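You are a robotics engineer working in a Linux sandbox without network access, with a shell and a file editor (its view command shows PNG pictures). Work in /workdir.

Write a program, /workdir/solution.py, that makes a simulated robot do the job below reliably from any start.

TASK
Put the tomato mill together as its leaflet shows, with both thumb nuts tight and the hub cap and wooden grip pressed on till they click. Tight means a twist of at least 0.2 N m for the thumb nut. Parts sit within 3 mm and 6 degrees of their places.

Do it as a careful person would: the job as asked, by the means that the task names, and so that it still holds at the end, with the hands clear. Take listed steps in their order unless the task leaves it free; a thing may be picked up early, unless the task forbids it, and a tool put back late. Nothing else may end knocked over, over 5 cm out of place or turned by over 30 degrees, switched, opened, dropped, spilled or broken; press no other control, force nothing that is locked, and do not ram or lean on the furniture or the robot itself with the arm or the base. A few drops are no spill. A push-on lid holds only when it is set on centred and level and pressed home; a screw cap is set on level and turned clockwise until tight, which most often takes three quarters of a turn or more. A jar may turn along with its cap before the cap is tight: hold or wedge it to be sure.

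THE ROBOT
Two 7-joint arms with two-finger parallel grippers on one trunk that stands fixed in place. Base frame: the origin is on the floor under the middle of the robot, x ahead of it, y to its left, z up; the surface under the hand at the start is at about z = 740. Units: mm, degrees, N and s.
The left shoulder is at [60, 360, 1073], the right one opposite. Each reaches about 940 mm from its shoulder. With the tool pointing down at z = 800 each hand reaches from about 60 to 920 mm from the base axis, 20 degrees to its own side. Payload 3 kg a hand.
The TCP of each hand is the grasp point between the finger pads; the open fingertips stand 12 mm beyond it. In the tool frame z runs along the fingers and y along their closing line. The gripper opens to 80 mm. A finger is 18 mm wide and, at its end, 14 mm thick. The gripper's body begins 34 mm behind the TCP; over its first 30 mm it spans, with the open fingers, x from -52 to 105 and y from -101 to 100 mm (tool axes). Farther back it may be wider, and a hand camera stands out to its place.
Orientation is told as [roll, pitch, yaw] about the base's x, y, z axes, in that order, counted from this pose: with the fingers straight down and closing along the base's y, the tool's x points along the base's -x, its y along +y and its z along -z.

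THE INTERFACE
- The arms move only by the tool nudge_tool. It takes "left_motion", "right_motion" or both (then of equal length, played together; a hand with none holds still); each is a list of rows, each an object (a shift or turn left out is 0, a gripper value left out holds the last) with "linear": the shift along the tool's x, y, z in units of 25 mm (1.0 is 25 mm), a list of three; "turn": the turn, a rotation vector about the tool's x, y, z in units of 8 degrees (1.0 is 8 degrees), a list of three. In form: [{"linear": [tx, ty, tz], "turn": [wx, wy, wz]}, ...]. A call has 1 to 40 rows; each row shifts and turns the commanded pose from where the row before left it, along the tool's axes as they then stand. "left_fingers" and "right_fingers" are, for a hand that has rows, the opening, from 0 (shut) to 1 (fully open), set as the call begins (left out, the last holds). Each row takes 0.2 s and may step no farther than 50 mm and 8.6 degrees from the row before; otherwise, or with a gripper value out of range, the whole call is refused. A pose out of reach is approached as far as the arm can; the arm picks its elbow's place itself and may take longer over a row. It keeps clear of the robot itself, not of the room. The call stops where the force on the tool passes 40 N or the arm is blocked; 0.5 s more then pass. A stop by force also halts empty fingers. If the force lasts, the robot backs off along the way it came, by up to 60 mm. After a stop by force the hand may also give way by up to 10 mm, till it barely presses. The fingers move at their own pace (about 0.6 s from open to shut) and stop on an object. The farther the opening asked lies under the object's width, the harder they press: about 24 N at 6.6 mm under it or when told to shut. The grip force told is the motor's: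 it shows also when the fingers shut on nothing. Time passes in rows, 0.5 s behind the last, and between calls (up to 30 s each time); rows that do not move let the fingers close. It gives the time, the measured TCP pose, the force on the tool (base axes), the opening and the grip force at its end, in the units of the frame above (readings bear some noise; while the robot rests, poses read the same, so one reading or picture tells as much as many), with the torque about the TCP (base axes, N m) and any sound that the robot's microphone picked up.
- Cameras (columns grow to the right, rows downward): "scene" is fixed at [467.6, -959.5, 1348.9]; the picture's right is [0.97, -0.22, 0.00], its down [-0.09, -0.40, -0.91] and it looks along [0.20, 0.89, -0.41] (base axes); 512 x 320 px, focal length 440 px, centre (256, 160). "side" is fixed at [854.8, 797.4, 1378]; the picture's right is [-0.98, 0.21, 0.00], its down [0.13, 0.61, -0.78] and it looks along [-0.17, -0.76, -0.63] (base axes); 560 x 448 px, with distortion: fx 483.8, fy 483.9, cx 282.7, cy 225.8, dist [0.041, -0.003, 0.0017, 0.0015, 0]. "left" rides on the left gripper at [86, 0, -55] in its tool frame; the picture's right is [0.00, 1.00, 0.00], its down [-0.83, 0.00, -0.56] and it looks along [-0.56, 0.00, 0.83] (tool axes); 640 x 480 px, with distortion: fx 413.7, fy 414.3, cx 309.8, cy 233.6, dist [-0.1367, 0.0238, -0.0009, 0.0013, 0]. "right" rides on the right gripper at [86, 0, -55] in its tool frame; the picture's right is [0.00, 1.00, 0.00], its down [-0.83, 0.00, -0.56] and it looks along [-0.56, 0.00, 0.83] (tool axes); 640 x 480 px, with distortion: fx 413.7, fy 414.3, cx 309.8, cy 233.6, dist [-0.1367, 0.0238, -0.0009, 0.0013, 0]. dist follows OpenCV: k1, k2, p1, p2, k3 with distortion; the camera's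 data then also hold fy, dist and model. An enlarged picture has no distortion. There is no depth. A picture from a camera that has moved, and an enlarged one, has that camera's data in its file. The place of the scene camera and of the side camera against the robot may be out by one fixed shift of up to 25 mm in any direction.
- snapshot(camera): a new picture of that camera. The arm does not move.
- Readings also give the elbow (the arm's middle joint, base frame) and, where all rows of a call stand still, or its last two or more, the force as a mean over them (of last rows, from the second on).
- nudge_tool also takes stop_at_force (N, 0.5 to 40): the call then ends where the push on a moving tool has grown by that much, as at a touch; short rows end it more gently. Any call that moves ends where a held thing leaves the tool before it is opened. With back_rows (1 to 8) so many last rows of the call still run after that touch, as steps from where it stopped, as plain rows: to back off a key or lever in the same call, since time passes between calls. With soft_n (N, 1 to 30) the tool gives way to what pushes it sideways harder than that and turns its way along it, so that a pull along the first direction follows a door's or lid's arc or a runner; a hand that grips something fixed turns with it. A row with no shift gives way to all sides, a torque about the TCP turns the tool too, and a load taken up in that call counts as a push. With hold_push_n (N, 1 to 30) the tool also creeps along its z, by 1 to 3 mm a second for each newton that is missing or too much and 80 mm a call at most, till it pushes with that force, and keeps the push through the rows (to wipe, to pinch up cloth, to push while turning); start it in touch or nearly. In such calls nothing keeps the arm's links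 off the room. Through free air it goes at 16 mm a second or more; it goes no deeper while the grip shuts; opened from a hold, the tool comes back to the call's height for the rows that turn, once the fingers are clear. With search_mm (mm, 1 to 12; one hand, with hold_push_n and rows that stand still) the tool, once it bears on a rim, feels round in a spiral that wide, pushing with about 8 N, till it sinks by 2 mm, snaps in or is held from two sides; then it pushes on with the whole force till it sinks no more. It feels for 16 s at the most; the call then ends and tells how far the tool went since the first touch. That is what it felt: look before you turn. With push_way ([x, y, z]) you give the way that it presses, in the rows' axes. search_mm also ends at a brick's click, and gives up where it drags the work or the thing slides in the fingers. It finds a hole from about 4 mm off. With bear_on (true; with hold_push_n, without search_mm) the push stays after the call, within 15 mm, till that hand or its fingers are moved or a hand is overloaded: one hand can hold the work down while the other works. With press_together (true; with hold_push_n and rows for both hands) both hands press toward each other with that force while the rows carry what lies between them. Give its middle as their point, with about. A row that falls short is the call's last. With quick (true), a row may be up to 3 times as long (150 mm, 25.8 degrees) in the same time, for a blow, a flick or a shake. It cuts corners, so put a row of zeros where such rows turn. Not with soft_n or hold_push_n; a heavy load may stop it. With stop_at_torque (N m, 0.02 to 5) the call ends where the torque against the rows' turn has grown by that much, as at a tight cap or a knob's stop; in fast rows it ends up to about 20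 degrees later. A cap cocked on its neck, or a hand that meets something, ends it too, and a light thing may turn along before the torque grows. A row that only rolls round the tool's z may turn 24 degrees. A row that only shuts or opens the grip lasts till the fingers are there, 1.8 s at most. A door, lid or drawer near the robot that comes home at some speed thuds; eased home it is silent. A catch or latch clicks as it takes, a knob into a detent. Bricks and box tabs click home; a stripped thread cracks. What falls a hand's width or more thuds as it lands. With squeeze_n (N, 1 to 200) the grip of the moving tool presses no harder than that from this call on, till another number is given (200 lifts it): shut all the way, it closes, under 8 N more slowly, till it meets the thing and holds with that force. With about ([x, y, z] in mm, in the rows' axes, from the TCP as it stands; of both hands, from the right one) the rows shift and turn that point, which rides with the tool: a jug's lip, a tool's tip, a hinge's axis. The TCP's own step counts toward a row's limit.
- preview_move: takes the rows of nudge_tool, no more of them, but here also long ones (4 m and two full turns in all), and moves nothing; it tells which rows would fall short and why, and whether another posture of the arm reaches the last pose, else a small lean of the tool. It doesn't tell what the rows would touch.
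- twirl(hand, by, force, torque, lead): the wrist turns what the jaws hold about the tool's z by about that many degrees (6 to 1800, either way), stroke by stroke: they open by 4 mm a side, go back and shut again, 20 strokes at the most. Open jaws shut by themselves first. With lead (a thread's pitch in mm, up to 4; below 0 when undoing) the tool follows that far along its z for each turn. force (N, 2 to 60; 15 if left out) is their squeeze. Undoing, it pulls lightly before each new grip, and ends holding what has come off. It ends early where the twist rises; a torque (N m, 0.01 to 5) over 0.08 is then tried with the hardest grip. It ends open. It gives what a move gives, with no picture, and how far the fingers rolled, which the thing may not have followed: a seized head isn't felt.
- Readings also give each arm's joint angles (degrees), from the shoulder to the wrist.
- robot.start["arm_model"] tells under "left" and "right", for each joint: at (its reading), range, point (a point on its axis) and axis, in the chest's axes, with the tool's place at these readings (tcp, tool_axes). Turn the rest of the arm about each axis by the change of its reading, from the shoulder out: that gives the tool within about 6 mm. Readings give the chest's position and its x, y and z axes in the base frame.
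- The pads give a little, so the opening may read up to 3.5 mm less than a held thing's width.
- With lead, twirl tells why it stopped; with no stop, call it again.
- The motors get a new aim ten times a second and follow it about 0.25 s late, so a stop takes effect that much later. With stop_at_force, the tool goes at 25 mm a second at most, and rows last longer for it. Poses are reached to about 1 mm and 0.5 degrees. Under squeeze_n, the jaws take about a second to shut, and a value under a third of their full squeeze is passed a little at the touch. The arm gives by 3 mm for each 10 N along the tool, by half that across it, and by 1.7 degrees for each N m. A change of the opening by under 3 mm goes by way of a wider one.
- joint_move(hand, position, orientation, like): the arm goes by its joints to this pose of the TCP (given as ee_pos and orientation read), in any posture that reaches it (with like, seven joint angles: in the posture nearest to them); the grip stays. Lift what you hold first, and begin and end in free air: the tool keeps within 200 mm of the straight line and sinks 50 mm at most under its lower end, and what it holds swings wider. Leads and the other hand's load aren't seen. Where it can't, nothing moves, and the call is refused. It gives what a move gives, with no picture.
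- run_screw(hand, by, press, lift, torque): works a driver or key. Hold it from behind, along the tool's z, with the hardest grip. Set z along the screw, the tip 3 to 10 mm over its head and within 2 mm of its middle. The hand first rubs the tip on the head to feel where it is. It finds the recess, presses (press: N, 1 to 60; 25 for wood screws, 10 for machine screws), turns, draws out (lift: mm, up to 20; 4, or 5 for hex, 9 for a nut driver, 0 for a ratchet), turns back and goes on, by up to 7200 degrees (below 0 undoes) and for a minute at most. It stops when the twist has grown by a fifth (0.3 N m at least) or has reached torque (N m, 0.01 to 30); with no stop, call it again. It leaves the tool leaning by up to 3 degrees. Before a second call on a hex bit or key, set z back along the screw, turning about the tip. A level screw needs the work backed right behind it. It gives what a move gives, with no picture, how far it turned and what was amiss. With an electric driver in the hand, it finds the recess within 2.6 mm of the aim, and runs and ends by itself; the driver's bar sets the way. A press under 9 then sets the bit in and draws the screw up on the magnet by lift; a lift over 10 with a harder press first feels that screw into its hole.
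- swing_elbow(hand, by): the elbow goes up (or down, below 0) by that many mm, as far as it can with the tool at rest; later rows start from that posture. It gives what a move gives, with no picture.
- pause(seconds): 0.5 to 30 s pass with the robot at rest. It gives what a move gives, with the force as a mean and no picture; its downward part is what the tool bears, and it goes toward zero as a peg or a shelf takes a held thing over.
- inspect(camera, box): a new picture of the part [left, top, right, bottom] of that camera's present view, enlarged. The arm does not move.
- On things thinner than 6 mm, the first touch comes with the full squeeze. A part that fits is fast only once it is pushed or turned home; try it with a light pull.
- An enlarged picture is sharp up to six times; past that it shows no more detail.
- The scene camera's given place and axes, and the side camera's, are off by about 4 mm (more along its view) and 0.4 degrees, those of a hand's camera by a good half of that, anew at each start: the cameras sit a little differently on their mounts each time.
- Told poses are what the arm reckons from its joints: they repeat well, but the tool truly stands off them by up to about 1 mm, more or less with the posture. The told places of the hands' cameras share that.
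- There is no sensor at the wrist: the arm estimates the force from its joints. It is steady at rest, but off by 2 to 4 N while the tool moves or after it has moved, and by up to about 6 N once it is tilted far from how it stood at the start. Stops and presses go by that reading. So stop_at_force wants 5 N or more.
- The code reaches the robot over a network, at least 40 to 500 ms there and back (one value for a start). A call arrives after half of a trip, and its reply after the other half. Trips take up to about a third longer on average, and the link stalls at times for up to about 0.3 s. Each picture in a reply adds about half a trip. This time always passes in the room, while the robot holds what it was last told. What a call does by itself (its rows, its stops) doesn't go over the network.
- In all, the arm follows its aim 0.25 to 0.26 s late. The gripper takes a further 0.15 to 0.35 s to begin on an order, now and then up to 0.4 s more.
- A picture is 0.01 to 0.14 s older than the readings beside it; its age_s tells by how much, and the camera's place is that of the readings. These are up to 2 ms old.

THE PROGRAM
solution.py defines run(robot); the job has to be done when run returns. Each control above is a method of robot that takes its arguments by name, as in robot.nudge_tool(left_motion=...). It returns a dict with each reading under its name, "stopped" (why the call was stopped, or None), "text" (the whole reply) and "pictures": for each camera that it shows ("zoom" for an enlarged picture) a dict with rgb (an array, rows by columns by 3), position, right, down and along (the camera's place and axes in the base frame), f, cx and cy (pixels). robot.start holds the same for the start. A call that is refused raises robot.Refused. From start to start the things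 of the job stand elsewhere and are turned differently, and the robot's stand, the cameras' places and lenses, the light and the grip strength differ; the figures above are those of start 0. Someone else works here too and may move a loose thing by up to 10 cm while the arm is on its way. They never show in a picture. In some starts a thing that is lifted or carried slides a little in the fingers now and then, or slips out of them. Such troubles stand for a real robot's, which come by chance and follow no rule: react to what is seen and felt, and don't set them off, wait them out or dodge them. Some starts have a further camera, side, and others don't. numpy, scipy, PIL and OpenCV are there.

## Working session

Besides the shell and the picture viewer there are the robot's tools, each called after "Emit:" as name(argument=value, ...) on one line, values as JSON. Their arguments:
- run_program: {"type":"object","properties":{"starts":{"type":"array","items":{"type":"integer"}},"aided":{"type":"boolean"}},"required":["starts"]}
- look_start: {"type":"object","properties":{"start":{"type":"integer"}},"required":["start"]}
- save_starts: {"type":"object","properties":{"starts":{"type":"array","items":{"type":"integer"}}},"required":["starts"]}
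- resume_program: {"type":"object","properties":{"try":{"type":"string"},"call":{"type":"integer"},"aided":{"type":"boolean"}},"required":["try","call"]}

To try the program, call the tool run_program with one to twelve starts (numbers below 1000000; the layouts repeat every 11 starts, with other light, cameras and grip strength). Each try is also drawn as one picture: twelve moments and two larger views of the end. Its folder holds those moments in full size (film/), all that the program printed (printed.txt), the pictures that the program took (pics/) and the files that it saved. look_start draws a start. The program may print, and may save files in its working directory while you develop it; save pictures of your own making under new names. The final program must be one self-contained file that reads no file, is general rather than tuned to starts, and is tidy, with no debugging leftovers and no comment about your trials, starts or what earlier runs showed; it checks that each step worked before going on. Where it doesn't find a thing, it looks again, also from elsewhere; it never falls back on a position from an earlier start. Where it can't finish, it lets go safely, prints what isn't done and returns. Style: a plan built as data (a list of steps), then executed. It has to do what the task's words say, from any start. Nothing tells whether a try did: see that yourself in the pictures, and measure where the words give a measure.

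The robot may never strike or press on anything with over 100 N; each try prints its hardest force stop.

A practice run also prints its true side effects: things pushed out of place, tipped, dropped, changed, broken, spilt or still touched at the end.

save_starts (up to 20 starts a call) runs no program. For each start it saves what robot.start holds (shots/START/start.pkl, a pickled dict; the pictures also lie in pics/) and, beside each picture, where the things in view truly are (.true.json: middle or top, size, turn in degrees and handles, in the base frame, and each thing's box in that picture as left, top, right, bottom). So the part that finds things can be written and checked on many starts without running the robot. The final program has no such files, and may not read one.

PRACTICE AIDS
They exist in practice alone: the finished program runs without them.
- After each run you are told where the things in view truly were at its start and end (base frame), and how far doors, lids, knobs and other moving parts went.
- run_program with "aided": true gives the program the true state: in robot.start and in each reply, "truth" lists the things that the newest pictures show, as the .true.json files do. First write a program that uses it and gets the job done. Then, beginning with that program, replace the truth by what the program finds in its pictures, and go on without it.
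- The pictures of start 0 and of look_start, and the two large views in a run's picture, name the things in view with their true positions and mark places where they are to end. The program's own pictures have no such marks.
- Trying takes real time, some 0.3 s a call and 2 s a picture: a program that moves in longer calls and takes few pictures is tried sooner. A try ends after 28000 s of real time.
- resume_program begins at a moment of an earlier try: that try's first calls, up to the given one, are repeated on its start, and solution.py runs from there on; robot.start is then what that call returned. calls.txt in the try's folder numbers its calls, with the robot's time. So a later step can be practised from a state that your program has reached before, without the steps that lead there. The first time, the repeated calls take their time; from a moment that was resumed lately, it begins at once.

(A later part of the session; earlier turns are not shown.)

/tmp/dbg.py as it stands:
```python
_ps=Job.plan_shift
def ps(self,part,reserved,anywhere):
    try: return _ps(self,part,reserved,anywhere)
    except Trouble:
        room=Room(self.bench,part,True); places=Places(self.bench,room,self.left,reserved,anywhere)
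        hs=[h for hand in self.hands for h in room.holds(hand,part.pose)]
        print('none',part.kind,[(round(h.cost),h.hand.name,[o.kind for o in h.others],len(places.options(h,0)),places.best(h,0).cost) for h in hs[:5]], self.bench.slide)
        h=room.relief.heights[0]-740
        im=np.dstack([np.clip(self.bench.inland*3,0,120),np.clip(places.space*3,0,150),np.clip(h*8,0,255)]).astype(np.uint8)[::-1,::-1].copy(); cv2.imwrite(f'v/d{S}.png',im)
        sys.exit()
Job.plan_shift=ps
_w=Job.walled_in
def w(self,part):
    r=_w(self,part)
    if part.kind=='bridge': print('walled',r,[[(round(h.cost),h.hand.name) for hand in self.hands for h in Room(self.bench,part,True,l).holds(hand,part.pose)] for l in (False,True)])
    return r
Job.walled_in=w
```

```bash
cd /workdir; sed -n 341,700p src/i_job.py
```

```text
        bench, guide = self.bench, self.bench.fitted(step.guide)
        points = np.vstack([part.points(T), guide.points()[self.contact(step, part)(guide.points())]])
        points = np.vstack([points + 12 * way for way in (X, -X, Y, -Y, Z, -2 * Z)])
        views = [self.look(hand, points) for hand in watchers]
        if self.left.held:
            if not self.see_held(self.left, views[0]):
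                raise Trouble(f"the {part.kind} can't be made out between the fingers")
            T = self.left.tool @ self.left.grasp
        cover, kept = [(part.shape, T)], []
        rest = lambda: bench.bodies(bench.loose() + [guide])
        for view in views:
            first = view is views[0]
            whole = fit([(guide.shape, guide.pose)] + rest(), [view], (2.5, 2.5, 0.3 if first else 2, 0, 0, 0.4),
                        cover, (7, 2.5, 1.2))
            if whole.edges < 0.28:
                if first:
                    raise Trouble("the mill can't be seen where last found")
                continue
            if first:
                bench.put(bench.stand, whole.pose @ inverse(guide.pose) @ bench.mill)
                if guide is not bench.stand:
                    self.refit_rider(guide, view, cover)
            else:
                view.shift(guide.pose @ inverse(whole.pose))
            close = fit([(guide.shape, guide.pose)], [view], (1, 1, 0.7, 0, 0, 0.3), cover + rest(), (2.5, 1, 0.7),
                        near=self.contact(step, part))
            if close.edges > 0.35:
                view.shift(guide.pose @ inverse(close.pose))
            kept.append(view)
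        return kept, T

    def refit_rider(self, part, view, cover=()):
        """Follow a fitted part within the play that it has on the mill."""
        others = self.bench.bodies(self.bench.loose() + [part]) + list(cover)
        result = fit([(part.shape, part.pose)], [view], (1, 1, 0.3, 0, 0, 5 if part.period else 0), others, (4, 1.5, 1))
        if result.good:
            part.pose = slid_to(part.pose, result.pose)
        return result.good

    def gap(self, part, T, goal):
        """How far the part in the pose T stands above the goal at most, and how far beside it."""
        off = part.points(T) - part.points(goal)
        beside = np.linalg.norm(off[:, :2], axis=1).max() if part.period else flat((T - goal)[:3, 3])
        return off[:, 2].max(), beside

    def line_up(self, step, watchers):
        """Measure the held part against its guide, so that the grasp tells the tool's pose for the seat."""
        hand, part, others = self.left, self.left.held, self.bench.mill_bodies
        views, T = self.views_of(step, part, hand.tool @ hand.grasp, watchers)
        spread = (1.5, 1.5, 2, 0.4 if part.shape.radius < 30 else 1, 1.2, 1 if part.period else 0)
        result = fit([(part.shape, T)], views, spread, others(), (3, 1.2, 0.8), hand.tool)
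        T = result.pose if result.good else T
        if part.kind == "bowl":     # its round body drowns out its ears
            ears = fit([(part.shape, T)], views, (0.4, 0.4, 0.4, 0.3, 0.3, 4), others(), (7, 2, 1), T,
                       lambda points: np.linalg.norm((points - T[:3, 3])[:, :2], axis=1) > 65)
            T = ears.pose if ears.good else T
        return inverse(hand.tool) @ T

    def lower(self, step, goal):
        """Lower the tool to the goal, rubbing the part free where it catches; tells whether it got there."""
        hand, rubs, last = self.left, 0, np.inf
        for _ in range(3 if step.halt else 8):
            hand.feel(raised(goal, 0 if step.kind == "spring" else -2.5))
            short = hand.tool[2, 3] - goal[2, 3]
            rubs, last = rubs + 1 if last - short < 2 else 0, short
            if short < (3.5 if step.action == "press_on" else 1.8) or "snap" in hand.heard:
                return True
            if rubs > 1:
                break
            hand.rub(raised(goal, short - 2.5), 1.5 + 0.6 * rubs, step.twist)
        return False

    def bring_on(self, step):
        """Carry the step's part over its seat and lower it there; the left hand still holds it."""
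        hand, turn = self.left, pose(turn=(0, 0, self.fetch(step)))
        part, hover, hand.heard = hand.held, step.entry - step.drop + 7, ""
        goal = lambda: raised(self.seat(step) @ turn, step.drop)
        over = raised(goal(), hover + 6) @ inverse(hand.grasp)
        self.travel(hand, over)
        hand.move([over], 12)
        watchers = self.watch(step, part) if part.shape.radius > 55 else [hand]
        for attempt in range(6):
            grasp = self.line_up(step, watchers)
            above, beside = self.gap(part, hand.tool @ grasp, goal())
            if -4 < above < (4.5 if step.action == "press_on" else 2) and beside < 2.7:
                return watchers
            tool = goal() @ inverse(grasp)
            if attempt == 5 or np.linalg.norm(lean_of(tool) - lean_of(over)) > 12 or hand.strain(tool) == np.inf:
                break
            height = hover if attempt == 3 else min(above + 3, hover)
            if attempt:
                hand.feel(raised(hand.aim, max(tool[2, 3] + height - hand.aim[2, 3], 1)), 12)
                hand.aim = hand.tool
            hand.move([raised(tool, height)], 4)
            if attempt == 0:
                hand.move([raised(tool, height - 3)], 2)
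            halt = step.halt if height > step.halt + 7 else 0
            if not self.lower(step, raised(tool, halt)) and len(watchers) == 1:
                watchers = self.watch(step, part)
            if "snap" in hand.heard:
                return watchers
        raise Trouble(f"the {part.kind} doesn't go home")

    def fit_on_guide(self, step, part, views, angle):
        """The best fit of the part, so turned, at its seat or caught anywhere above it."""
        spread, seat = (1.5, 1.5, 2, 1.5, 1.5, 4 if part.period else 0), self.seat(step) @ pose(turn=angle * Z)
        results = [fit([(part.shape, raised(seat, height))], views, spread, self.bench.mill_bodies(), (3.5, 1.2, 0.8))
                   for height in range(0, step.entry + 5, 5)]
        return max(results, key=lambda result: result.quality + 0.08 * (result is results[0]))

    def sits(self, step, part, T, slack=0):
        """Whether the part, in the pose T, is at the step's seat or at most slack mm above."""
        T = part.turned_over(T) if part.flips and T[2, 2] < 0 else T
        above, beside = self.gap(part, T, nudged(self.seat(step), turn=self.turn_from_seat(step, T) * Z))
        return -4 < above < slack + (6 if part.kind == "spring" else 2.8) and beside < 3.5       # coils look alike

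    def turn_from_seat(self, step, T):
        return heading(T[:3, 0]) - heading(self.seat(step)[:3, 0])

    def lying_on(self, step, slack=0):
        """The loose part that is already at this step's seat, if there is one."""
        return next((part for part in self.bench.loose()
                     if part.kind == step.kind and self.sits(step, part, part.pose, slack)), None)

    def confirm(self, step, part, watchers):
        """See that the part, let go, sits in its place, and note it as fitted."""
        angle = self.turn_from_seat(step, part.pose) if part.period else 0
        part.pose = None
        views, _ = self.views_of(step, part, self.seat(step) @ pose(turn=angle * Z), watchers)
        result = self.fit_on_guide(step, part, views, angle)
        if result.quality < 0.25 or not self.sits(step, part, result.pose):
            raise Trouble(f"the {part.kind} isn't seen sitting in its place")
        turn = wrap(self.turn_from_seat(step, result.pose), part.period) if part.period else 0
        part.pose = nudged(self.seat(step), (result.pose - self.seat(step))[:3, 3] * (1, 1, 0), turn * Z)
        part.fitted = True

    def face_seat(self, step, part):
        """Bring the empty left hand to where it sees the step's seat; tells the hands that see it."""
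        self.park(self.right)
        if not self.take_lookout(self.left, [(few(part.points(self.seat(step))), [])], self.bench.mill_bodies()):
            raise Trouble(f"there is no view of the {part.kind}'s place")
        return [self.left]

    # ------------------------------------------------------------ the steps

    def plan_drag(self):
        """How to slide the stand, by its ring, till the left hand can work upright over both posts.

        Tells the tool's pose, the shift, the space that is swept and the loose parts that lie in it.
        """
        hand, stand, relief = self.left, self.bench.stand, self.bench.relief()
        posts = apply(stand.pose, [(POST, 0, 0), (-POST, 0, 0)]) - hand.shoulder
        if max(flat(post) for post in posts) < 784:
            return None, np.zeros(3), stand.points(), []
        options = []
        for angle in heading(-posts.mean(0)) + np.arange(-48, 49, 12):
            way = towards(angle)
            far = next(far for far in range(5, 302) if far > 300 or max(flat(post + far * way) for post in posts) < 774)
            swept = np.vstack([stand.points() + way * share * far for share in np.linspace(0, 1, 6)])
            tree = cKDTree(swept[:, :2])
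            others = [part for part in self.bench.loose() if tree.query(part.points()[:, :2])[0].min() < 9]
            if tree.query(self.bench.clutter[:, :2])[0].min(initial=np.inf) > 9:
                for flip in (90, -90):
                    tool = tool_pose(stand.pose[:3, 3] + 45.1 * way + 31 * Z, angle + flip)
                    cost = awkwardness(hand, raised(tool, 5), stand.width, relief) + far
                    options.append((cost + toll(others) / 2, tool, far * way, swept, others))
        best = min(options, key=lambda option: option[0], default=[np.inf])
        if best[0] == np.inf:
            raise Trouble("the stand can't be slid nearer")
        return best[1:]

    def walled_in(self, part):
        """Whether the growing mill will keep the hands from a part that they can get at now."""
        if flat(part.middle() - self.bench.mill[:3, 3] - self.bench.slide) > 110 + 1.1 * part.shape.radius:
            return False
        rooms = (Room(self.bench, part, True, later) for later in (False, True))
        now, later = (min((hold.cost for hand in self.hands for hold in room.holds(hand, part.pose)), default=1e3)
                      for room in rooms)
        return later > now + 40

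    def draw_near(self, step):
        for _ in range(8):
            tool, self.bench.slide, swept, others = self.plan_drag()
            others += [part for part in self.bench.loose() if not others and self.walled_in(part)]
            if others:
                self.shift(others[0], swept, 1)
            elif tool is not None:
                self.drag(inverse(self.bench.stand.pose) @ tool, self.bench.slide)
            else:
                return
        raise Trouble("the stand doesn't come near enough")

    def drag(self, grasp, way):
        hand, stand = self.left, self.bench.stand
        self.park(self.right)
        self.travel(hand, raised(stand.pose @ grasp, 60), 22)
        self.look_round(hand)
        hand.move([raised(stand.pose @ grasp, 60)])
        self.look_close(hand, stand)
        tool = stand.pose @ grasp
        hand.move([raised(tool, 60), raised(tool, 10)], 15)
        hand.feel(raised(tool, -6))
        if abs(hand.tool[2, 3] - tool[2, 3]) < 3:
            hand.feel(raised(hand.aim, 0.8), 20)
            hand.fingers(0)
            if 2 < hand.width < 7:
                hand.feel(nudged(hand.aim, way), 25, 4)
            hand.fingers(22)
        self.bench.put(stand, nudged(stand.pose, (hand.tool - tool)[:3, 3] * (1, 1, 0)))
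        hand.move([raised(hand.aim, 60)], 15)
        self.travel(hand, hand.aim)
        views = [self.look(hand)]
        result = best_fit(self.bench.refit(stand, views, nudged(stand.pose, turn=angle * Z)) for angle in (0, -4, 4))
        if not result.good:
            stand.pose = None
            raise Trouble("the stand can't be seen where it was slid to")
        self.bench.put(stand, result.pose)

    def set_in(self, step):
        if part := self.lying_on(step):
            watchers = self.face_seat(step, part)
        else:
            watchers, part = self.bring_on(step), self.left.held
            self.let_go(self.left)
        self.confirm(step, part, watchers)

    def press_on(self, step):
        hand = self.left
        if (part := self.lying_on(step)) and part.clicked:
            return self.confirm(step, part, self.face_seat(step, part))
        watchers, part = self.bring_on(step), hand.held
        for force in (12, 20, 30):
            if "snap" not in hand.heard:
                hand.feel(raised(hand.aim, -12), force, 1.5)
        part.clicked = "snap" in hand.heard
        if not part.clicked:
            raise Trouble(f"the {part.kind} doesn't click")
        self.let_go(hand)
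        self.confirm(step, part, watchers)

    def screw_on(self, step):
        hand = self.left
        if part := self.lying_on(step, step.drop):
            self.park(self.right)
            over = tool_pose(self.seat(step)[:3, 3] + 60 * Z, -40)
            self.travel(hand, over, part.width + SPARE)
            hand.move([over])
            self.views_of(step, part, part.pose, [hand])
        else:
            self.bring_on(step)
            part, hand.held = hand.held, None
            part.pose = hand.tool @ hand.grasp
            hand.fingers(part.width + 8)
            self.park(self.right)
        seat, yaw, height = self.seat(step)[:3, 3], yaw_of(hand.aim), part.pose[2, 3]
        for _ in range(6):
            hand.move([tool_pose((*seat[:2], max(height, seat[2]) + 15), yaw)], 4)
            reply = hand.call("twirl", hand=hand.name, by=1800, force=15, torque=TIGHT, lead=PITCH)
            hand.aim, yaw = hand.tool, yaw_of(hand.tool)
            height -= PITCH * reply["fingers rolled"] / 360
            if (reply["stopped"] or height < seat[2] - 1.5) and self.holds_twist(part, seat + 15 * Z):
                break
        else:
            hand.move([raised(hand.aim, 45)], 10)
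            part.pose = None
            raise Trouble("the nut doesn't get tight")
        hand.move([raised(hand.aim, 45)], 10)
        self.confirm(step, part, [hand])

    def holds_twist(self, part, at):
        """Twist a nut clockwise with the hardest grip; tells whether it resists as a tight one does."""
        hand = self.left
        hand.move([tool_pose(at, 20)], 4)
        hand.fingers(0)
        gripped = abs(hand.width - part.width) < 3
        resists = gripped and hand.follow([nudged(hand.aim, turn=-angle * Z) for angle in range(4, 80, 4)],
                                          stop_at_torque=TIGHT)
        hand.fingers(part.width + SPARE)
        return "torque" in (resists or "")

    def true_up(self, step):
        hand, part = self.left, self.bench.fitted(step.kind)
        place = lambda: tool_pose(apply(self.bench.mill, step.at), heading(self.bench.mill[:3, 0]) + step.line - 90)
        self.park(self.right)
        self.travel(hand, raised(place(), 45), step.width + SPARE + 6)
        hand.move([raised(place(), 45)])
        turn, tool = self.askew(part), place()
        hand.move([raised(tool, 30)], 8)
        if not hand.feel(tool, 8, 3):
            hand.fingers(0)
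            if abs(hand.width - step.width) < 2:
                part.pose = nudged(part.pose, turn=-turn * Z)
            hand.fingers(step.width + SPARE)
        hand.move([raised(tool, 45)], 10)
        if abs(self.askew(part)) > 5:
            raise Trouble(f"the {part.kind} doesn't stay straight")

    def askew(self, part):
        """By how many degrees a part on the mill is seen to be turned from where it belongs."""
        view = self.look(self.left, part.points())
        result = self.bench.refit(self.bench.stand, [view])
        if result.edges < 0.28:
            raise Trouble("the mill can't be seen where last found")
        self.bench.put(self.bench.stand, result.pose)
        self.refit_rider(part, view)
        return wrap(heading(part.pose[:3, 0]) - heading(self.bench.mill[:3, 0]), part.period)

    # ------------------------------------------------------------ carrying the plan out

    def clear_hands(self):
        """Put what the hands hold on the table; a part that is stuck on the mill is left there."""
        if not self.right.held:
            self.park(self.right)
        for hand in self.hands:
            if hand.held and self.lift(hand):
                self.park(self.other(hand))
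                self.set_down(hand, self.free_spot(hand))
            elif hand.held:
                self.let_go(hand)

    def carry_out(self, step):
        """Do a step, taking stock anew after each trouble; tells whether it got done."""
        for attempt in range(TRIES):
            try:
                if attempt or self.bench.table is None:
                    self.clear_hands()
                    self.survey(step)
                if self.bench.stand.pose is None or self.bench.table is None:
                    raise Trouble("the stand can't be found")
                getattr(self, step.action)(step)
                return True
            except self.troubles as trouble:
                print(f"{step.kind}: {trouble}")
        return False

    def finish(self):
        """Leave the hands empty and clear of the table."""
        for action in (self.clear_hands, lambda: self.park(self.right), lambda: self.park(self.left)):
            try:
                action()
            except self.troubles as trouble:
                print(trouble)


def run(robot):
    job = Job(robot)
    undone = list(itertools.dropwhile(job.carry_out, PLAN))
    job.finish()
    print("Not done: " + ", ".join(step.kind for step in undone) if undone else "The mill is put together.")
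```

```bash
cd /workdir; cat dev/ed.py dev/build.sh dev/wrap.py dev/mk.sh; cat dev/rt.py
```

```text
def sub(path,a,b,n=1):
    path='/workdir/src/'+path; s=open(path).read(); assert s.count(a)==n or (n==0 and a in s),(path,a,s.count(a))
    open(path,'w').write(s.replace(a,b))
def between(path,a,b,new):
    path='/workdir/src/'+path; s=open(path).read(); i=s.index(a); j=s.index(b,i+1) if b else len(s)
    open(path,'w').write(s[:i]+new+s[j:])
cd /workdir; cat src/[a-z]_*.py > solution.py
if [ "$1" != final ]; then
echo "_TRACED='carry_out survey pick set_down drag bring_on watch line_up lower= confirm let_go screw_on press_on lift= true_up askew= holds_twist= seek_on_table seek_on_guide take_lookout= gap='.split()" >> solution.py
cat dev/wrap.py >> solution.py; [ -n "$1" ] && echo "$1" >> solution.py; fi
python3 -c "import ast;ast.parse(open('solution.py').read())"


# ================= development wrapper
import sys, time, pickle, traceback
_KIND={'mill stand':'stand','catch cup':'cup','mill bowl':'bowl','sieve disc':'sieve','paddle spindle':'spindle','steel spring':'spring','bridge bar':'bridge','spacer sleeve':'sleeve','crank arm':'crank','thumb nut':'nut','hub cap':'cap','wooden grip':'grip'}
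class _D: best=None; t=0.0; n=0; calls=0; truth=[]; fits=[]; log=None; job=None; depth=0
def _log(*a):
    _D.log.write('%6.1f #%d '%(_D.t,_D.calls)+' '*_D.depth+' '.join(str(x) for x in a)+'\n'); _D.log.flush()
def _r(v,n=1): return '('+','.join('%.*f'%(n,x) for x in np.ravel(v))+')'
def _kind(shape): return next((k for k in SHAPES if SHAPES[k] is shape),'FINGER' if shape is FINGER else 'PALM')
def _true(kind,at):
    c=[t for t in _D.truth if _KIND.get(t['name'])==kind]
    if not c: return ''
    t=min(c,key=lambda t:np.linalg.norm(np.array(t['centre'])-at))
    return 'TRUE %s y%s t%s z%s'%(_r(t['centre'],0),t['yaw'],t['tilt'],_r(t['foot_top_z'],0))
_call=Hand.call
def _hcall(self,control,**k):
    try: r=_call(self,control,**k)
    except Exception as e:
        _log('REFUSED',control,self.name,str(e)[:300]); raise
    _D.t=r.get('time_s',_D.t); _D.calls+=1
    if r.get('pictures'):
        _D.n+=len(r['pictures'])
        if r.get('truth'): _D.truth=r['truth']
    n=self.name
    if control=='twirl': _log('twirl',{a:b for a,b in k.items() if a!='hand'},[l for l in r['text'].split('\n') if not l.startswith(('left_','right_','chest','time'))],_r(r[n+'_ee_pos']),r[n+'_width'],'T',_r(r[n+'_torque'],2),'STOP',r['stopped'])
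    elif control=='preview_move':
        if 'fall short' in r['text']: _log('preview',n,r['text'][:260].replace('\n',' '))
    elif control=='nudge_tool':
        extra={a:(round(b,2) if isinstance(b,float) else b) for a,b in k.items() if not a.endswith('_motion')}
        _log('.',n[0],len(k[n+'_motion']),extra or '',_r(r[n+'_ee_pos']),_r(r[n+'_orientation']),'F',_r(r[n+'_force']),('T'+_r(r[n+'_torque'],2)) if 'stop_at_torque' in k else '','w',r[n+'_width'],('STOP '+r['stopped'][:110]) if r['stopped'] else '',('HEARD '+str(r['heard'])) if r.get('heard') else '')
    return r
Hand.call=_hcall
_look=Hand.look
def _hlook(self,points=None):
    v=_look(self,points); v.serial=_D.n; v.zoom=points is not None; return v
Hand.look=_hlook
_fit=fit
def fit(bodies,views,spread,others=(),spans=(5,2,1),axes=None,near=None):
    r=_fit(bodies,views,spread,others,spans,axes,near)
    f=sys._getframe(1); names=[]
    while f and len(names)<3:
        if not f.f_code.co_name.startswith('<') and f.f_code.co_name not in('g','best_fit'): names.append(f.f_code.co_name)
        f=f.f_back
    who,up=names[:2]
    if who=='fit_after': who,up=names[1:]
    if up=='sightings' or names[2]=='search': return r
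    k=_kind(bodies[0][0]); names=lambda bs:[(_kind(s),T) for s,T in bs]
    _D.fits.append(dict(t=_D.t,who=who,up=up,bodies=names(bodies),others=names(others),spread=spread,spans=spans,axes=axes,near=near is not None,result=tuple(r),
        views=[dict(serial=v.serial,zoom=v.zoom,hand=v.hand,tool=v.tool,opening=v.opening,camera=v.camera,grey=v.grey,blockers=names(v.blockers)) for v in views]))
    d=(r.pose-bodies[0][1])[:3,3]
    multi=who in('see_held','fit_on_guide') or up=='turned_best'
    if multi and _D.best and _D.best[0]==(who,_D.calls) and _D.best[1]>=r.quality: return r
    _D.best=((who,_D.calls),r.quality)
    if up!='recheck' or (r.shown>.3 and (r.quality<.4 or flat(d)>2.5)):
        _log('fit%d'%(len(_D.fits)-1),who,up if who=='refit' else '',k+'+'*(len(bodies)>1)+'~'*(near is not None),[v.hand[0]+str(v.serial) for v in views],'e%.2f c%.2f s%.2f'%r[1:],'d',_r(d),_r(turn_of(r.pose@inverse(bodies[0][1]))),'mid',_r(apply(r.pose,bodies[0][0].middle)),'y%.1f t%.1f'%(heading(r.pose[:3,0]),tilt_of(r.pose)),_true(k,r.pose[:3,3]))
    return r
def _trace(cls,name,result=False):
    f=getattr(cls,name)
    def g(self,*a,**k):
        _log('>',name,*[x.kind if hasattr(x,'kind') else x.name if hasattr(x,'name') else x.hand.name if hasattr(x,'hand') and hasattr(x.hand,'name') else '' for x in a]); _D.depth+=1
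        try:
            r=f(self,*a,**k)
            if result: _log('<',name,_r(r))
            return r
        except Trouble as e:
            if not hasattr(e,'logged'): e.logged=1; _log('TROUBLE',e)
            raise
        finally:
            _D.depth-=1
            if name=='carry_out': pickle.dump(_D.fits,open('fits.pkl','wb'))
    setattr(cls,name,g)
for _n in _TRACED:
    if hasattr(Job,_n.rstrip('=')): _trace(Job,_n.rstrip('='),_n.endswith('='))
_search=Bench.search
_sightings=Bench.sightings
def _rec(self,views,missing):
    _D.fits.append(dict(t=_D.t,who='search',missing=missing,parts=[(p.kind,p.pose,p.fitted) for p in self.parts],views=[dict(serial=v.serial,zoom=v.zoom,hand=v.hand,tool=v.tool,opening=v.opening,camera=v.camera,grey=v.grey,blockers=[(_kind(s),T) for s,T in v.blockers]) for v in views]))
def _bsearch(self,sweeps):
    before=self.missing(); _search(self,sweeps)
    _log('search: missing',[p.kind for p in self.missing()]); _rec(self,sweeps[0].views,[p.kind for p in before])
def _bsight(self,part,sweeps,rests,*a):
    r=_sightings(self,part,sweeps,rests,*a)
    if sys._getframe(1).f_code.co_name!='search':
        _rec(self,sweeps[0].views,[part.kind]); at=apply(r[0].fit.pose,part.shape.middle) if r else np.zeros(3)
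        _log('sightings%d'%(len(_D.fits)-1),part.kind,' | '.join('%s t%d m%.2f sc%.2f q%.2f'%(_r(apply(x.fit.pose,part.shape.middle),0),tilt_of(x.fit.pose),x.merit,x.score,x.fit.quality) for x in r[:3]),_true(part.kind,at))
    return r
Bench.search=_bsearch; Bench.sightings=_bsight
_run=run
def run(robot):
    _D.log=open('log.txt','w')
    try: _run(robot)
    except Exception:
        print(traceback.format_exc()[-1500:]); _log(traceback.format_exc())
    pickle.dump(_D.fits,open('fits.pkl','wb'))
    print('sim time %.0f, calls %d, cpu %.0f'%(_D.t,_D.calls,time.process_time()))
export OMP_NUM_THREADS=1 OPENBLAS_NUM_THREADS=1
cd /workdir; opt=$1; shift
echo "$@" | tr ' ' '\n' | xargs -P2 -I{} sh -c "timeout 500 python3 dev/mock.py {} v $opt > mk/{}.txt 2>&1"
for i in "$@"; do echo "== $i: moves $(grep -c set_down mk/$i.txt): $(grep -B1 set_down mk/$i.txt | grep pick | sed "s/.*\['\(.*\)', '\(.\).*'\].*/\1-\2/" | tr '\n' ' ')"; grep -v '^ *[0-9]' mk/$i.txt | uniq | cut -c1-150 | grep -v 'put together' | head -14; done
exec(open('/workdir/dev/vt.py').read())
SH=dict(SHAPES,FINGER=FINGER,PALM=PALM)
def bodies_of(l): return [(SH[k],T) for k,T in l]
def rundir(r): return glob.glob(f'/workdir/runs/{r}')[0]
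def fits_of(r): return pickle.load(open(rundir(r)+'/fits.pkl','rb'))
def view_of(r,d):
    files=sorted(f for f in glob.glob(rundir(r)+'/pics/*.png') if not os.path.basename(f).startswith('000'))
    f=files[d['serial']-1][:-4]; j=json.load(open(f+'.json')); j['rgb']=cv2.imread(f+'.png')[:,:,::-1]
    v=View(j,d['hand'],d['tool'],d['opening'],inverse(d['tool'])@d['camera'],d['grey']); v.blockers=bodies_of(d['blockers']); v.serial=d['serial']; return v
def bench_of(rec):
    b=Bench()
    for p,(k,T,f) in zip(b.parts,rec['parts']): p.pose,p.fitted=T,f
    b.mill=b.stand.pose if b.stand.pose is not None else b.mill
    return b
import re
def truths_of(r):
    out={}
    for l in open(rundir(r)+'/log.txt'):
        m=re.search(r' fit(\d+) .*TRUE \(([-\d,]+)\) y([-\d.]+) t(\d+)',l)
        if m: out[int(m[1])]=(np.array(m[2].split(','),float),float(m[3]),int(m[4]))
    return out
```

```bash
cd /workdir; cat dev/mock.py; cat dev/lg.py; ls runs | tail; ls runs/020* | head -30
```

```text
# kinematic mock: vision replaced by truth; checks planner + job logic, counts time, flags collisions
exec(open('/workdir/dev/vt.py').read())
import traceback
S=int(sys.argv[1]); OPT=sys.argv[2:]
rng=np.random.default_rng(S)
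start=pickle.load(open(f'/workdir/shots/{S}/start.pkl','rb'))
WORLD=[[k,T.copy(),False] for k,T in truths(S)]
cache=f'/workdir/dev/cache_{S}.pkl'
if not os.path.exists(cache):
    vs=sviews(S); b=Bench(); b.search([Sweep(vs,*AREA,c) for c in(1.5,3)]); b.read_table(vs); pickle.dump((b.inland,b.clutter,b.table),open(cache,'wb'))
INLAND,CLUTTER,TBL=pickle.load(open(cache,'rb'))
class Refused(Exception): pass
class Robot:
    Refused=Refused
    def __init__(s):
        s.start=start; s.t=0; s.calls=0; s.pics=0; s.T={}; s.w={}; s.held={}; s.heard=''
        for h in ('left','right'):
            s.T[h]=Hand(s,h,start).tool; s.w[h]=79.9; s.held[h]=None
    def reply(s,**k):
        s.calls+=1; s.t+=0.8
        r={'stopped':None,'text':'','time_s':s.t}
        for h in s.T:
            r[h+'_ee_pos']=np.round(s.T[h][:3,3],1).tolist(); r[h+'_orientation']=np.round(Rotation.from_matrix((s.T[h]@inverse(DOWN))[:3,:3]).as_euler('xyz',degrees=True),1).tolist(); r[h+'_width']=s.w[h]; r[h+'_force']=[0,0,0]; r[h+'_torque']=[0,0,0]
        r.update(k); return r
    def walk(s,h,rows):
        T=s.T[h]
        for r in rows:
            T=T@pose(25*np.array(r.get('linear',(0,0,0))),8*np.array(r.get('turn',(0,0,0)))); yield T
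    def support(s,w):
        k,T,_=w; st=next(x for x in WORLD if x[0]=='stand')[1]
        for step in PLAN[1:]:
            if step.kind==k and isinstance(step,Fitting):
                g=next(x for x in WORLD if x[0]==step.guide)
                seat=g[1]@pose(step.at); base=T if T[2,2]>0 else Part(k).turned_over(T)
                if (g[2] or step.guide=='stand') and flat((seat-base)[:3,3])<4: return seat[2,3]+(7 if k=='nut' and not any(x[0]=='nut' and x[2] and x[1][2,3]<seat[2,3]+6 and flat((x[1]-seat)[:3,3])<4 for x in WORLD) else 0),True
        return TABLE,False
    def preview_move(s,**k):
        h=[x for x in k if x.endswith('_motion')][0][:-7]; H=Hand(s,h,start)
        return s.reply(text='would fall short' if any(np.isinf(H.strain(T)) for T in s.walk(h,k[h+'_motion'])) else 'ok')
    def nudge_tool(s,**k):
        stopped=None; extra={}; n=0
        for h in ('left','right'):
            rows=k.get(h+'_motion')
            if rows is None: continue
            assert 1<=len(rows)<=40
            for r in rows:
                if np.linalg.norm(r['linear'])*25>50 or np.linalg.norm(r['turn'])*8>8.6: raise Refused('row too long %s'%r)
            if h+'_fingers' in k:
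                want=80*k[h+'_fingers']; assert 0<=want<=80
                if s.held[h] and want>s.w[h]:
                    w=s.held[h][0]; s.held[h]=None; z,seat=s.support(w); P=Part(w[0])
                    if not seat:
                        up=max(P.rests+[-Z]*P.flips,key=lambda u:(w[1][:3,:3]@u)[2]) if not(P.period==0 and abs(w[1][2,2])<.5) else None
                        if up is not None: w[1]=nudged(w[1],turn=turn_of(tipped(w[1][:3,:3]@up,Z,180)))
                    drop=P.shape.bottom(w[1])-z
                    if drop>2 and w[0]!='spring': print('   !! dropped',w[0],round(drop,1))
                    w[1]=P.resting(w[1],z); w[2]=seat
                if want==0 and not s.held[h]:
                    best=min(WORLD,key=lambda w:np.linalg.norm(apply(w[1],SHAPES[w[0]].cloud)-s.T[h][:3,3],axis=1).min()+(8 if w[0]=='stand' else 0)-(4 if SHAPES[w[0]].radius<30 else 0))
                    s.held[h]=(best,inverse(s.T[h])@best[1]); s.w[h]=Part(best[0]).width or 4.3
                elif not s.held[h]: s.w[h]=want
            H=Hand(s,h,start); prev=s.T[h]; m=0
            for i,T in enumerate(s.walk(h,rows)):
                m+=max(0.2,np.linalg.norm((T-prev)[:3,3])/25 if 'stop_at_force' in k else 0); prev=T
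                if s.held[h]:
                    w,g=s.held[h]; z,seat=s.support([w[0],T@g,0]); low=SHAPES[w[0]].bottom(T@g)
                    if low<z-(1.0 if 'stop_at_force' in k else 0.8) and w[0]!='stand':
                        if 'stop_at_force' in k:
                            T=raised(T,z-low); stopped='touch'
                            if w[0] in('cap','grip') and seat: extra['heard']='snap'
                        else: print('   !! rams',w[0],round(z-low,1))
                    w[1]=T@g
                    if 'slip' in OPT and w[0]!='stand' and not seat and 'stop_at_force' not in k and len(rows)>4 and rng.random()<0.008:
                        P=Part(w[0]); R,_=P.rest_poses()[rng.integers(len(P.rests))]
                        for tr in range(200):
                            U=pose((*(w[1][:2,3]+rng.normal(0,20+tr/3,2)),0),(0,0,rng.uniform(0,360)))@R
                            if Relief(np.vstack([apply(x[1],SHAPES[x[0]].cloud) for x in WORLD if x is not w])).gap(P.points(U)*(1,1,0)+TABLE*Z,4)>-1: break
                        w[1]=U; s.held[h]=None; s.w[h]=0; stopped='the held thing left the tool'; print('   ** slip',w[0],U[:3,3].round(),U[2,2].round())
                elif 'stop_at_force' in k and T[2,3]<770.2 and flat((T-next(x for x in WORLD if x[0]=='stand')[1])[:3,3])<50:
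                    T=raised(T,770.2-T[2,3]); stopped='touch'
                s.T[h]=T
                if np.isinf(H.strain(T)): print('   !! strain',h,T[:3,3].round(),round(yaw_of(T)),round(180-tilt_of(T)))
                s.collide(h)
                if stopped: break
            n=max(n,m)
        s.t+=n
        if 'stop_at_torque' in k: stopped='the torque grew'
        return s.reply(stopped=stopped,**extra)
    def collide(s,h):
        pts=apply(s.T[h],hand_points(s.w[h])); held=s.held[h][0] if s.held[h] else None
        o='left' if h=='right' else 'right'
        if np.linalg.norm((s.T[h]-s.T[o])[:3,3])<500 and cKDTree(apply(s.T[o],hand_points(s.w[o]))).query(pts[::3],distance_upper_bound=30)[0].min()<25: print('   !! hands close',h)
        if pts[:,2].min()<TABLE: print('   !! hand in table',h)
        pts=pts[pts[:,2]<TABLE+200]
        for w in WORLD:
            if w is held or not len(pts): continue
            d=SHAPES[w[0]].depth(apply(inverse(w[1]),pts)).max()
            if d>0.7: print('   !! hand',h,'hits',w[0],round(d,1),s.T[h][:3,3].round())
            if held and flat((w[1]-held[1])[:3,3])<200:
                d=SHAPES[w[0]].depth(apply(inverse(w[1])@held[1],SHAPES[held[0]].cloud)).max()
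                if d>(3.5 if w[2] or w[0]=='stand' else 1) and not w[2]&(held[0]=='stand'): print('   !! held',held[0],'hits',w[0],round(d,1),s.T[h][:3,3].round())
    def pic(s,name,camera):
        s.pics+=1; return s.reply(pictures={name:dict(start['pictures'][camera])})
    def snapshot(s,camera): return s.pic(camera,camera)
    def inspect(s,camera,box):
        assert 0<=box[0]<box[2]<=640 and 0<=box[1]<box[3]<=480,box
        return s.pic('zoom',camera)
    def pause(s,seconds): s.t+=seconds; return s.reply()
    def twirl(s,hand,by,force,torque,lead=0):
        w=min([x for x in WORLD if x[0]=='nut'],key=lambda x:flat((x[1]-s.T[hand])[:3,3])); d=min(by/360*1.25,w[1][2,3]-902); w[1]=raised(w[1],-d); s.T[hand]=raised(s.T[hand],-d); s.t+=60*d/6; s.w[hand]=41
        return s.reply(stopped='tight: the twist reached' if d<by/360*1.25-.01 else None,**{'fingers rolled':d/1.25*360,'strokes':3})
def fit(bodies,views,spread,others=(),spans=(5,2,1),axes=None,near=None):
    shape,T=bodies[0]; k=next(k for k in SHAPES if SHAPES[k] is shape); P=Part(k); best=(1e9,None)
    for w in WORLD:
        if w[0]==k:
            for U in [w[1]]+[P.turned_over(w[1])]*P.flips:
                if P.period: U=min([U@pose(turn=(0,0,a)) for a in range(0,360,P.period)],key=lambda V:np.linalg.norm((V-T)[:3,:3]))
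                else: U=nudged(T,(U-T)[:3,3],turn_of(tipped(T[:3,2],U[:3,2],180)))
                e=np.abs(P.points(U)-P.points(T)).max()
                if e<best[0]: best=e,U
    if best[0]>3+spans[0]*1.5: return Fit(T,0.1,0.1,0.8)
    return Fit(nudged(best[1],rng.normal(0,.1,3)),0.8-0.01*best[0],0.8,0.8)
def search(b,views):
    for part in b.missing():
        for w in WORLD:
            if w[0]==part.kind and not any(q.kind==w[0] and flat(q.middle()-apply(w[1],q.shape.middle))<8 for q in b.known()):
                if w[1][2,2]<-.99 and part.flips: w[1]=part.turned_over(w[1])
                b.put(part,w[1].copy()); break
Bench.search=search
def read_table(b,views): b.inland,b.clutter,b.table,b.mapped=INLAND,CLUTTER,TBL,True
def sightings(b,part,sweeps,rests):
    out=[]
    for w in WORLD:
        if w[0]==part.kind and not w[2] and not any(q.kind==w[0] and flat(q.middle()-apply(w[1],q.shape.middle))<8 for q in b.known()):
            if w[1][2,2]<-.99 and part.flips: w[1]=part.turned_over(w[1])
            out.append(Sighting(.9,.9,Fit(w[1].copy(),.8,.8,.8)))
    return out
Bench.sightings=sightings
Bench.read_table=read_table
def find_mount(views): return CAMERA,1
robot=Robot()
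def trace(name):
    f=getattr(Job,name)
    def g(self,*a,**k):
        t,c=robot.t,time.process_time()
        try: return f(self,*a,**k)
        finally:
            d=[x.kind if hasattr(x,'kind') else x.name for x in a if hasattr(x,'kind') or hasattr(x,'name')]
            hand=a[0] if a and isinstance(a[0],Hand) else a[1].hand if name=='pick' else self.left; d+=[hand.name]
            print('%6.0f %-10s %s  %.0fs cpu %.1f  tool %s yaw %.0f lean %.0f'%(t,name,d,robot.t-t,time.process_time()-c,hand.aim[:3,3].round(),hand.yaw(hand.aim),180-tilt_of(hand.aim)))
    setattr(Job,name,g)
for n in (['pick','set_down','drag','bring_on','carry_out','survey'] if 'v' in OPT else []): trace(n)
if "d" in OPT: exec(open("/tmp/dbg.py").read())
run(robot)
print('START',S,'time %.0f calls %d pics %d cpu %.0f'%(robot.t,robot.calls,robot.pics,time.process_time()),'fitted',sum(w[2] for w in WORLD))
import sys,re
# lg.py run a b [regex to drop]: compact log lines a..b
r,a,b=sys.argv[1],int(sys.argv[2]),int(sys.argv[3]); drop=sys.argv[4] if len(sys.argv)>4 else r'> gap|> line_up|> lower|> lift|< lift'
def c(l):
    l=re.sub(r' +',' ',l.strip()); l=re.sub(r'^(\d+)\.\d #\d+',r'\1',l); l=re.sub(r'STOP stopped in row (\d+) \(\w+ hand\): the force on the tool changed.*',r'TOUCH\1',l); l=re.sub(r'; the commanded.*','',l); l=re.sub(r'stopped in row (\d+) \(\w+ hand\): ',r'r\1 ',l)
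    l=re.sub(r"\{'\w+_fingers': ([\d.]+)\}",r'f\1',l); l=re.sub(r"\{'stop_at_force': ([\d.]+)\}",r's\1',l); l=l.replace("'",'').replace('-0.0','0').replace('0.0,','0,').replace(',0.0)',',0)')
    l=re.sub(r' z\(\d+,\d+\)','',l)
    return l[:260]
L=open(f'/workdir/runs/{r}/log.txt').read().split('\n')[a-1:b]
print('\n'.join(c(l) for l in L if not re.search(drop,l)))
018_start6
018_start7
018_start8
019_start2
020_start10
020_start11
020_start12
020_start2
020_start4
020_start9
runs/020_start10:
calls.txt
film
film.png
fits.pkl
log.txt
pics
printed.txt
solution.py

runs/020_start11:
calls.txt
film
film.png
fits.pkl
log.txt
pics
printed.txt
solution.py

runs/020_start12:
calls.txt
film
film.png
fits.pkl
log.txt
pics
printed.txt
solution.py
```

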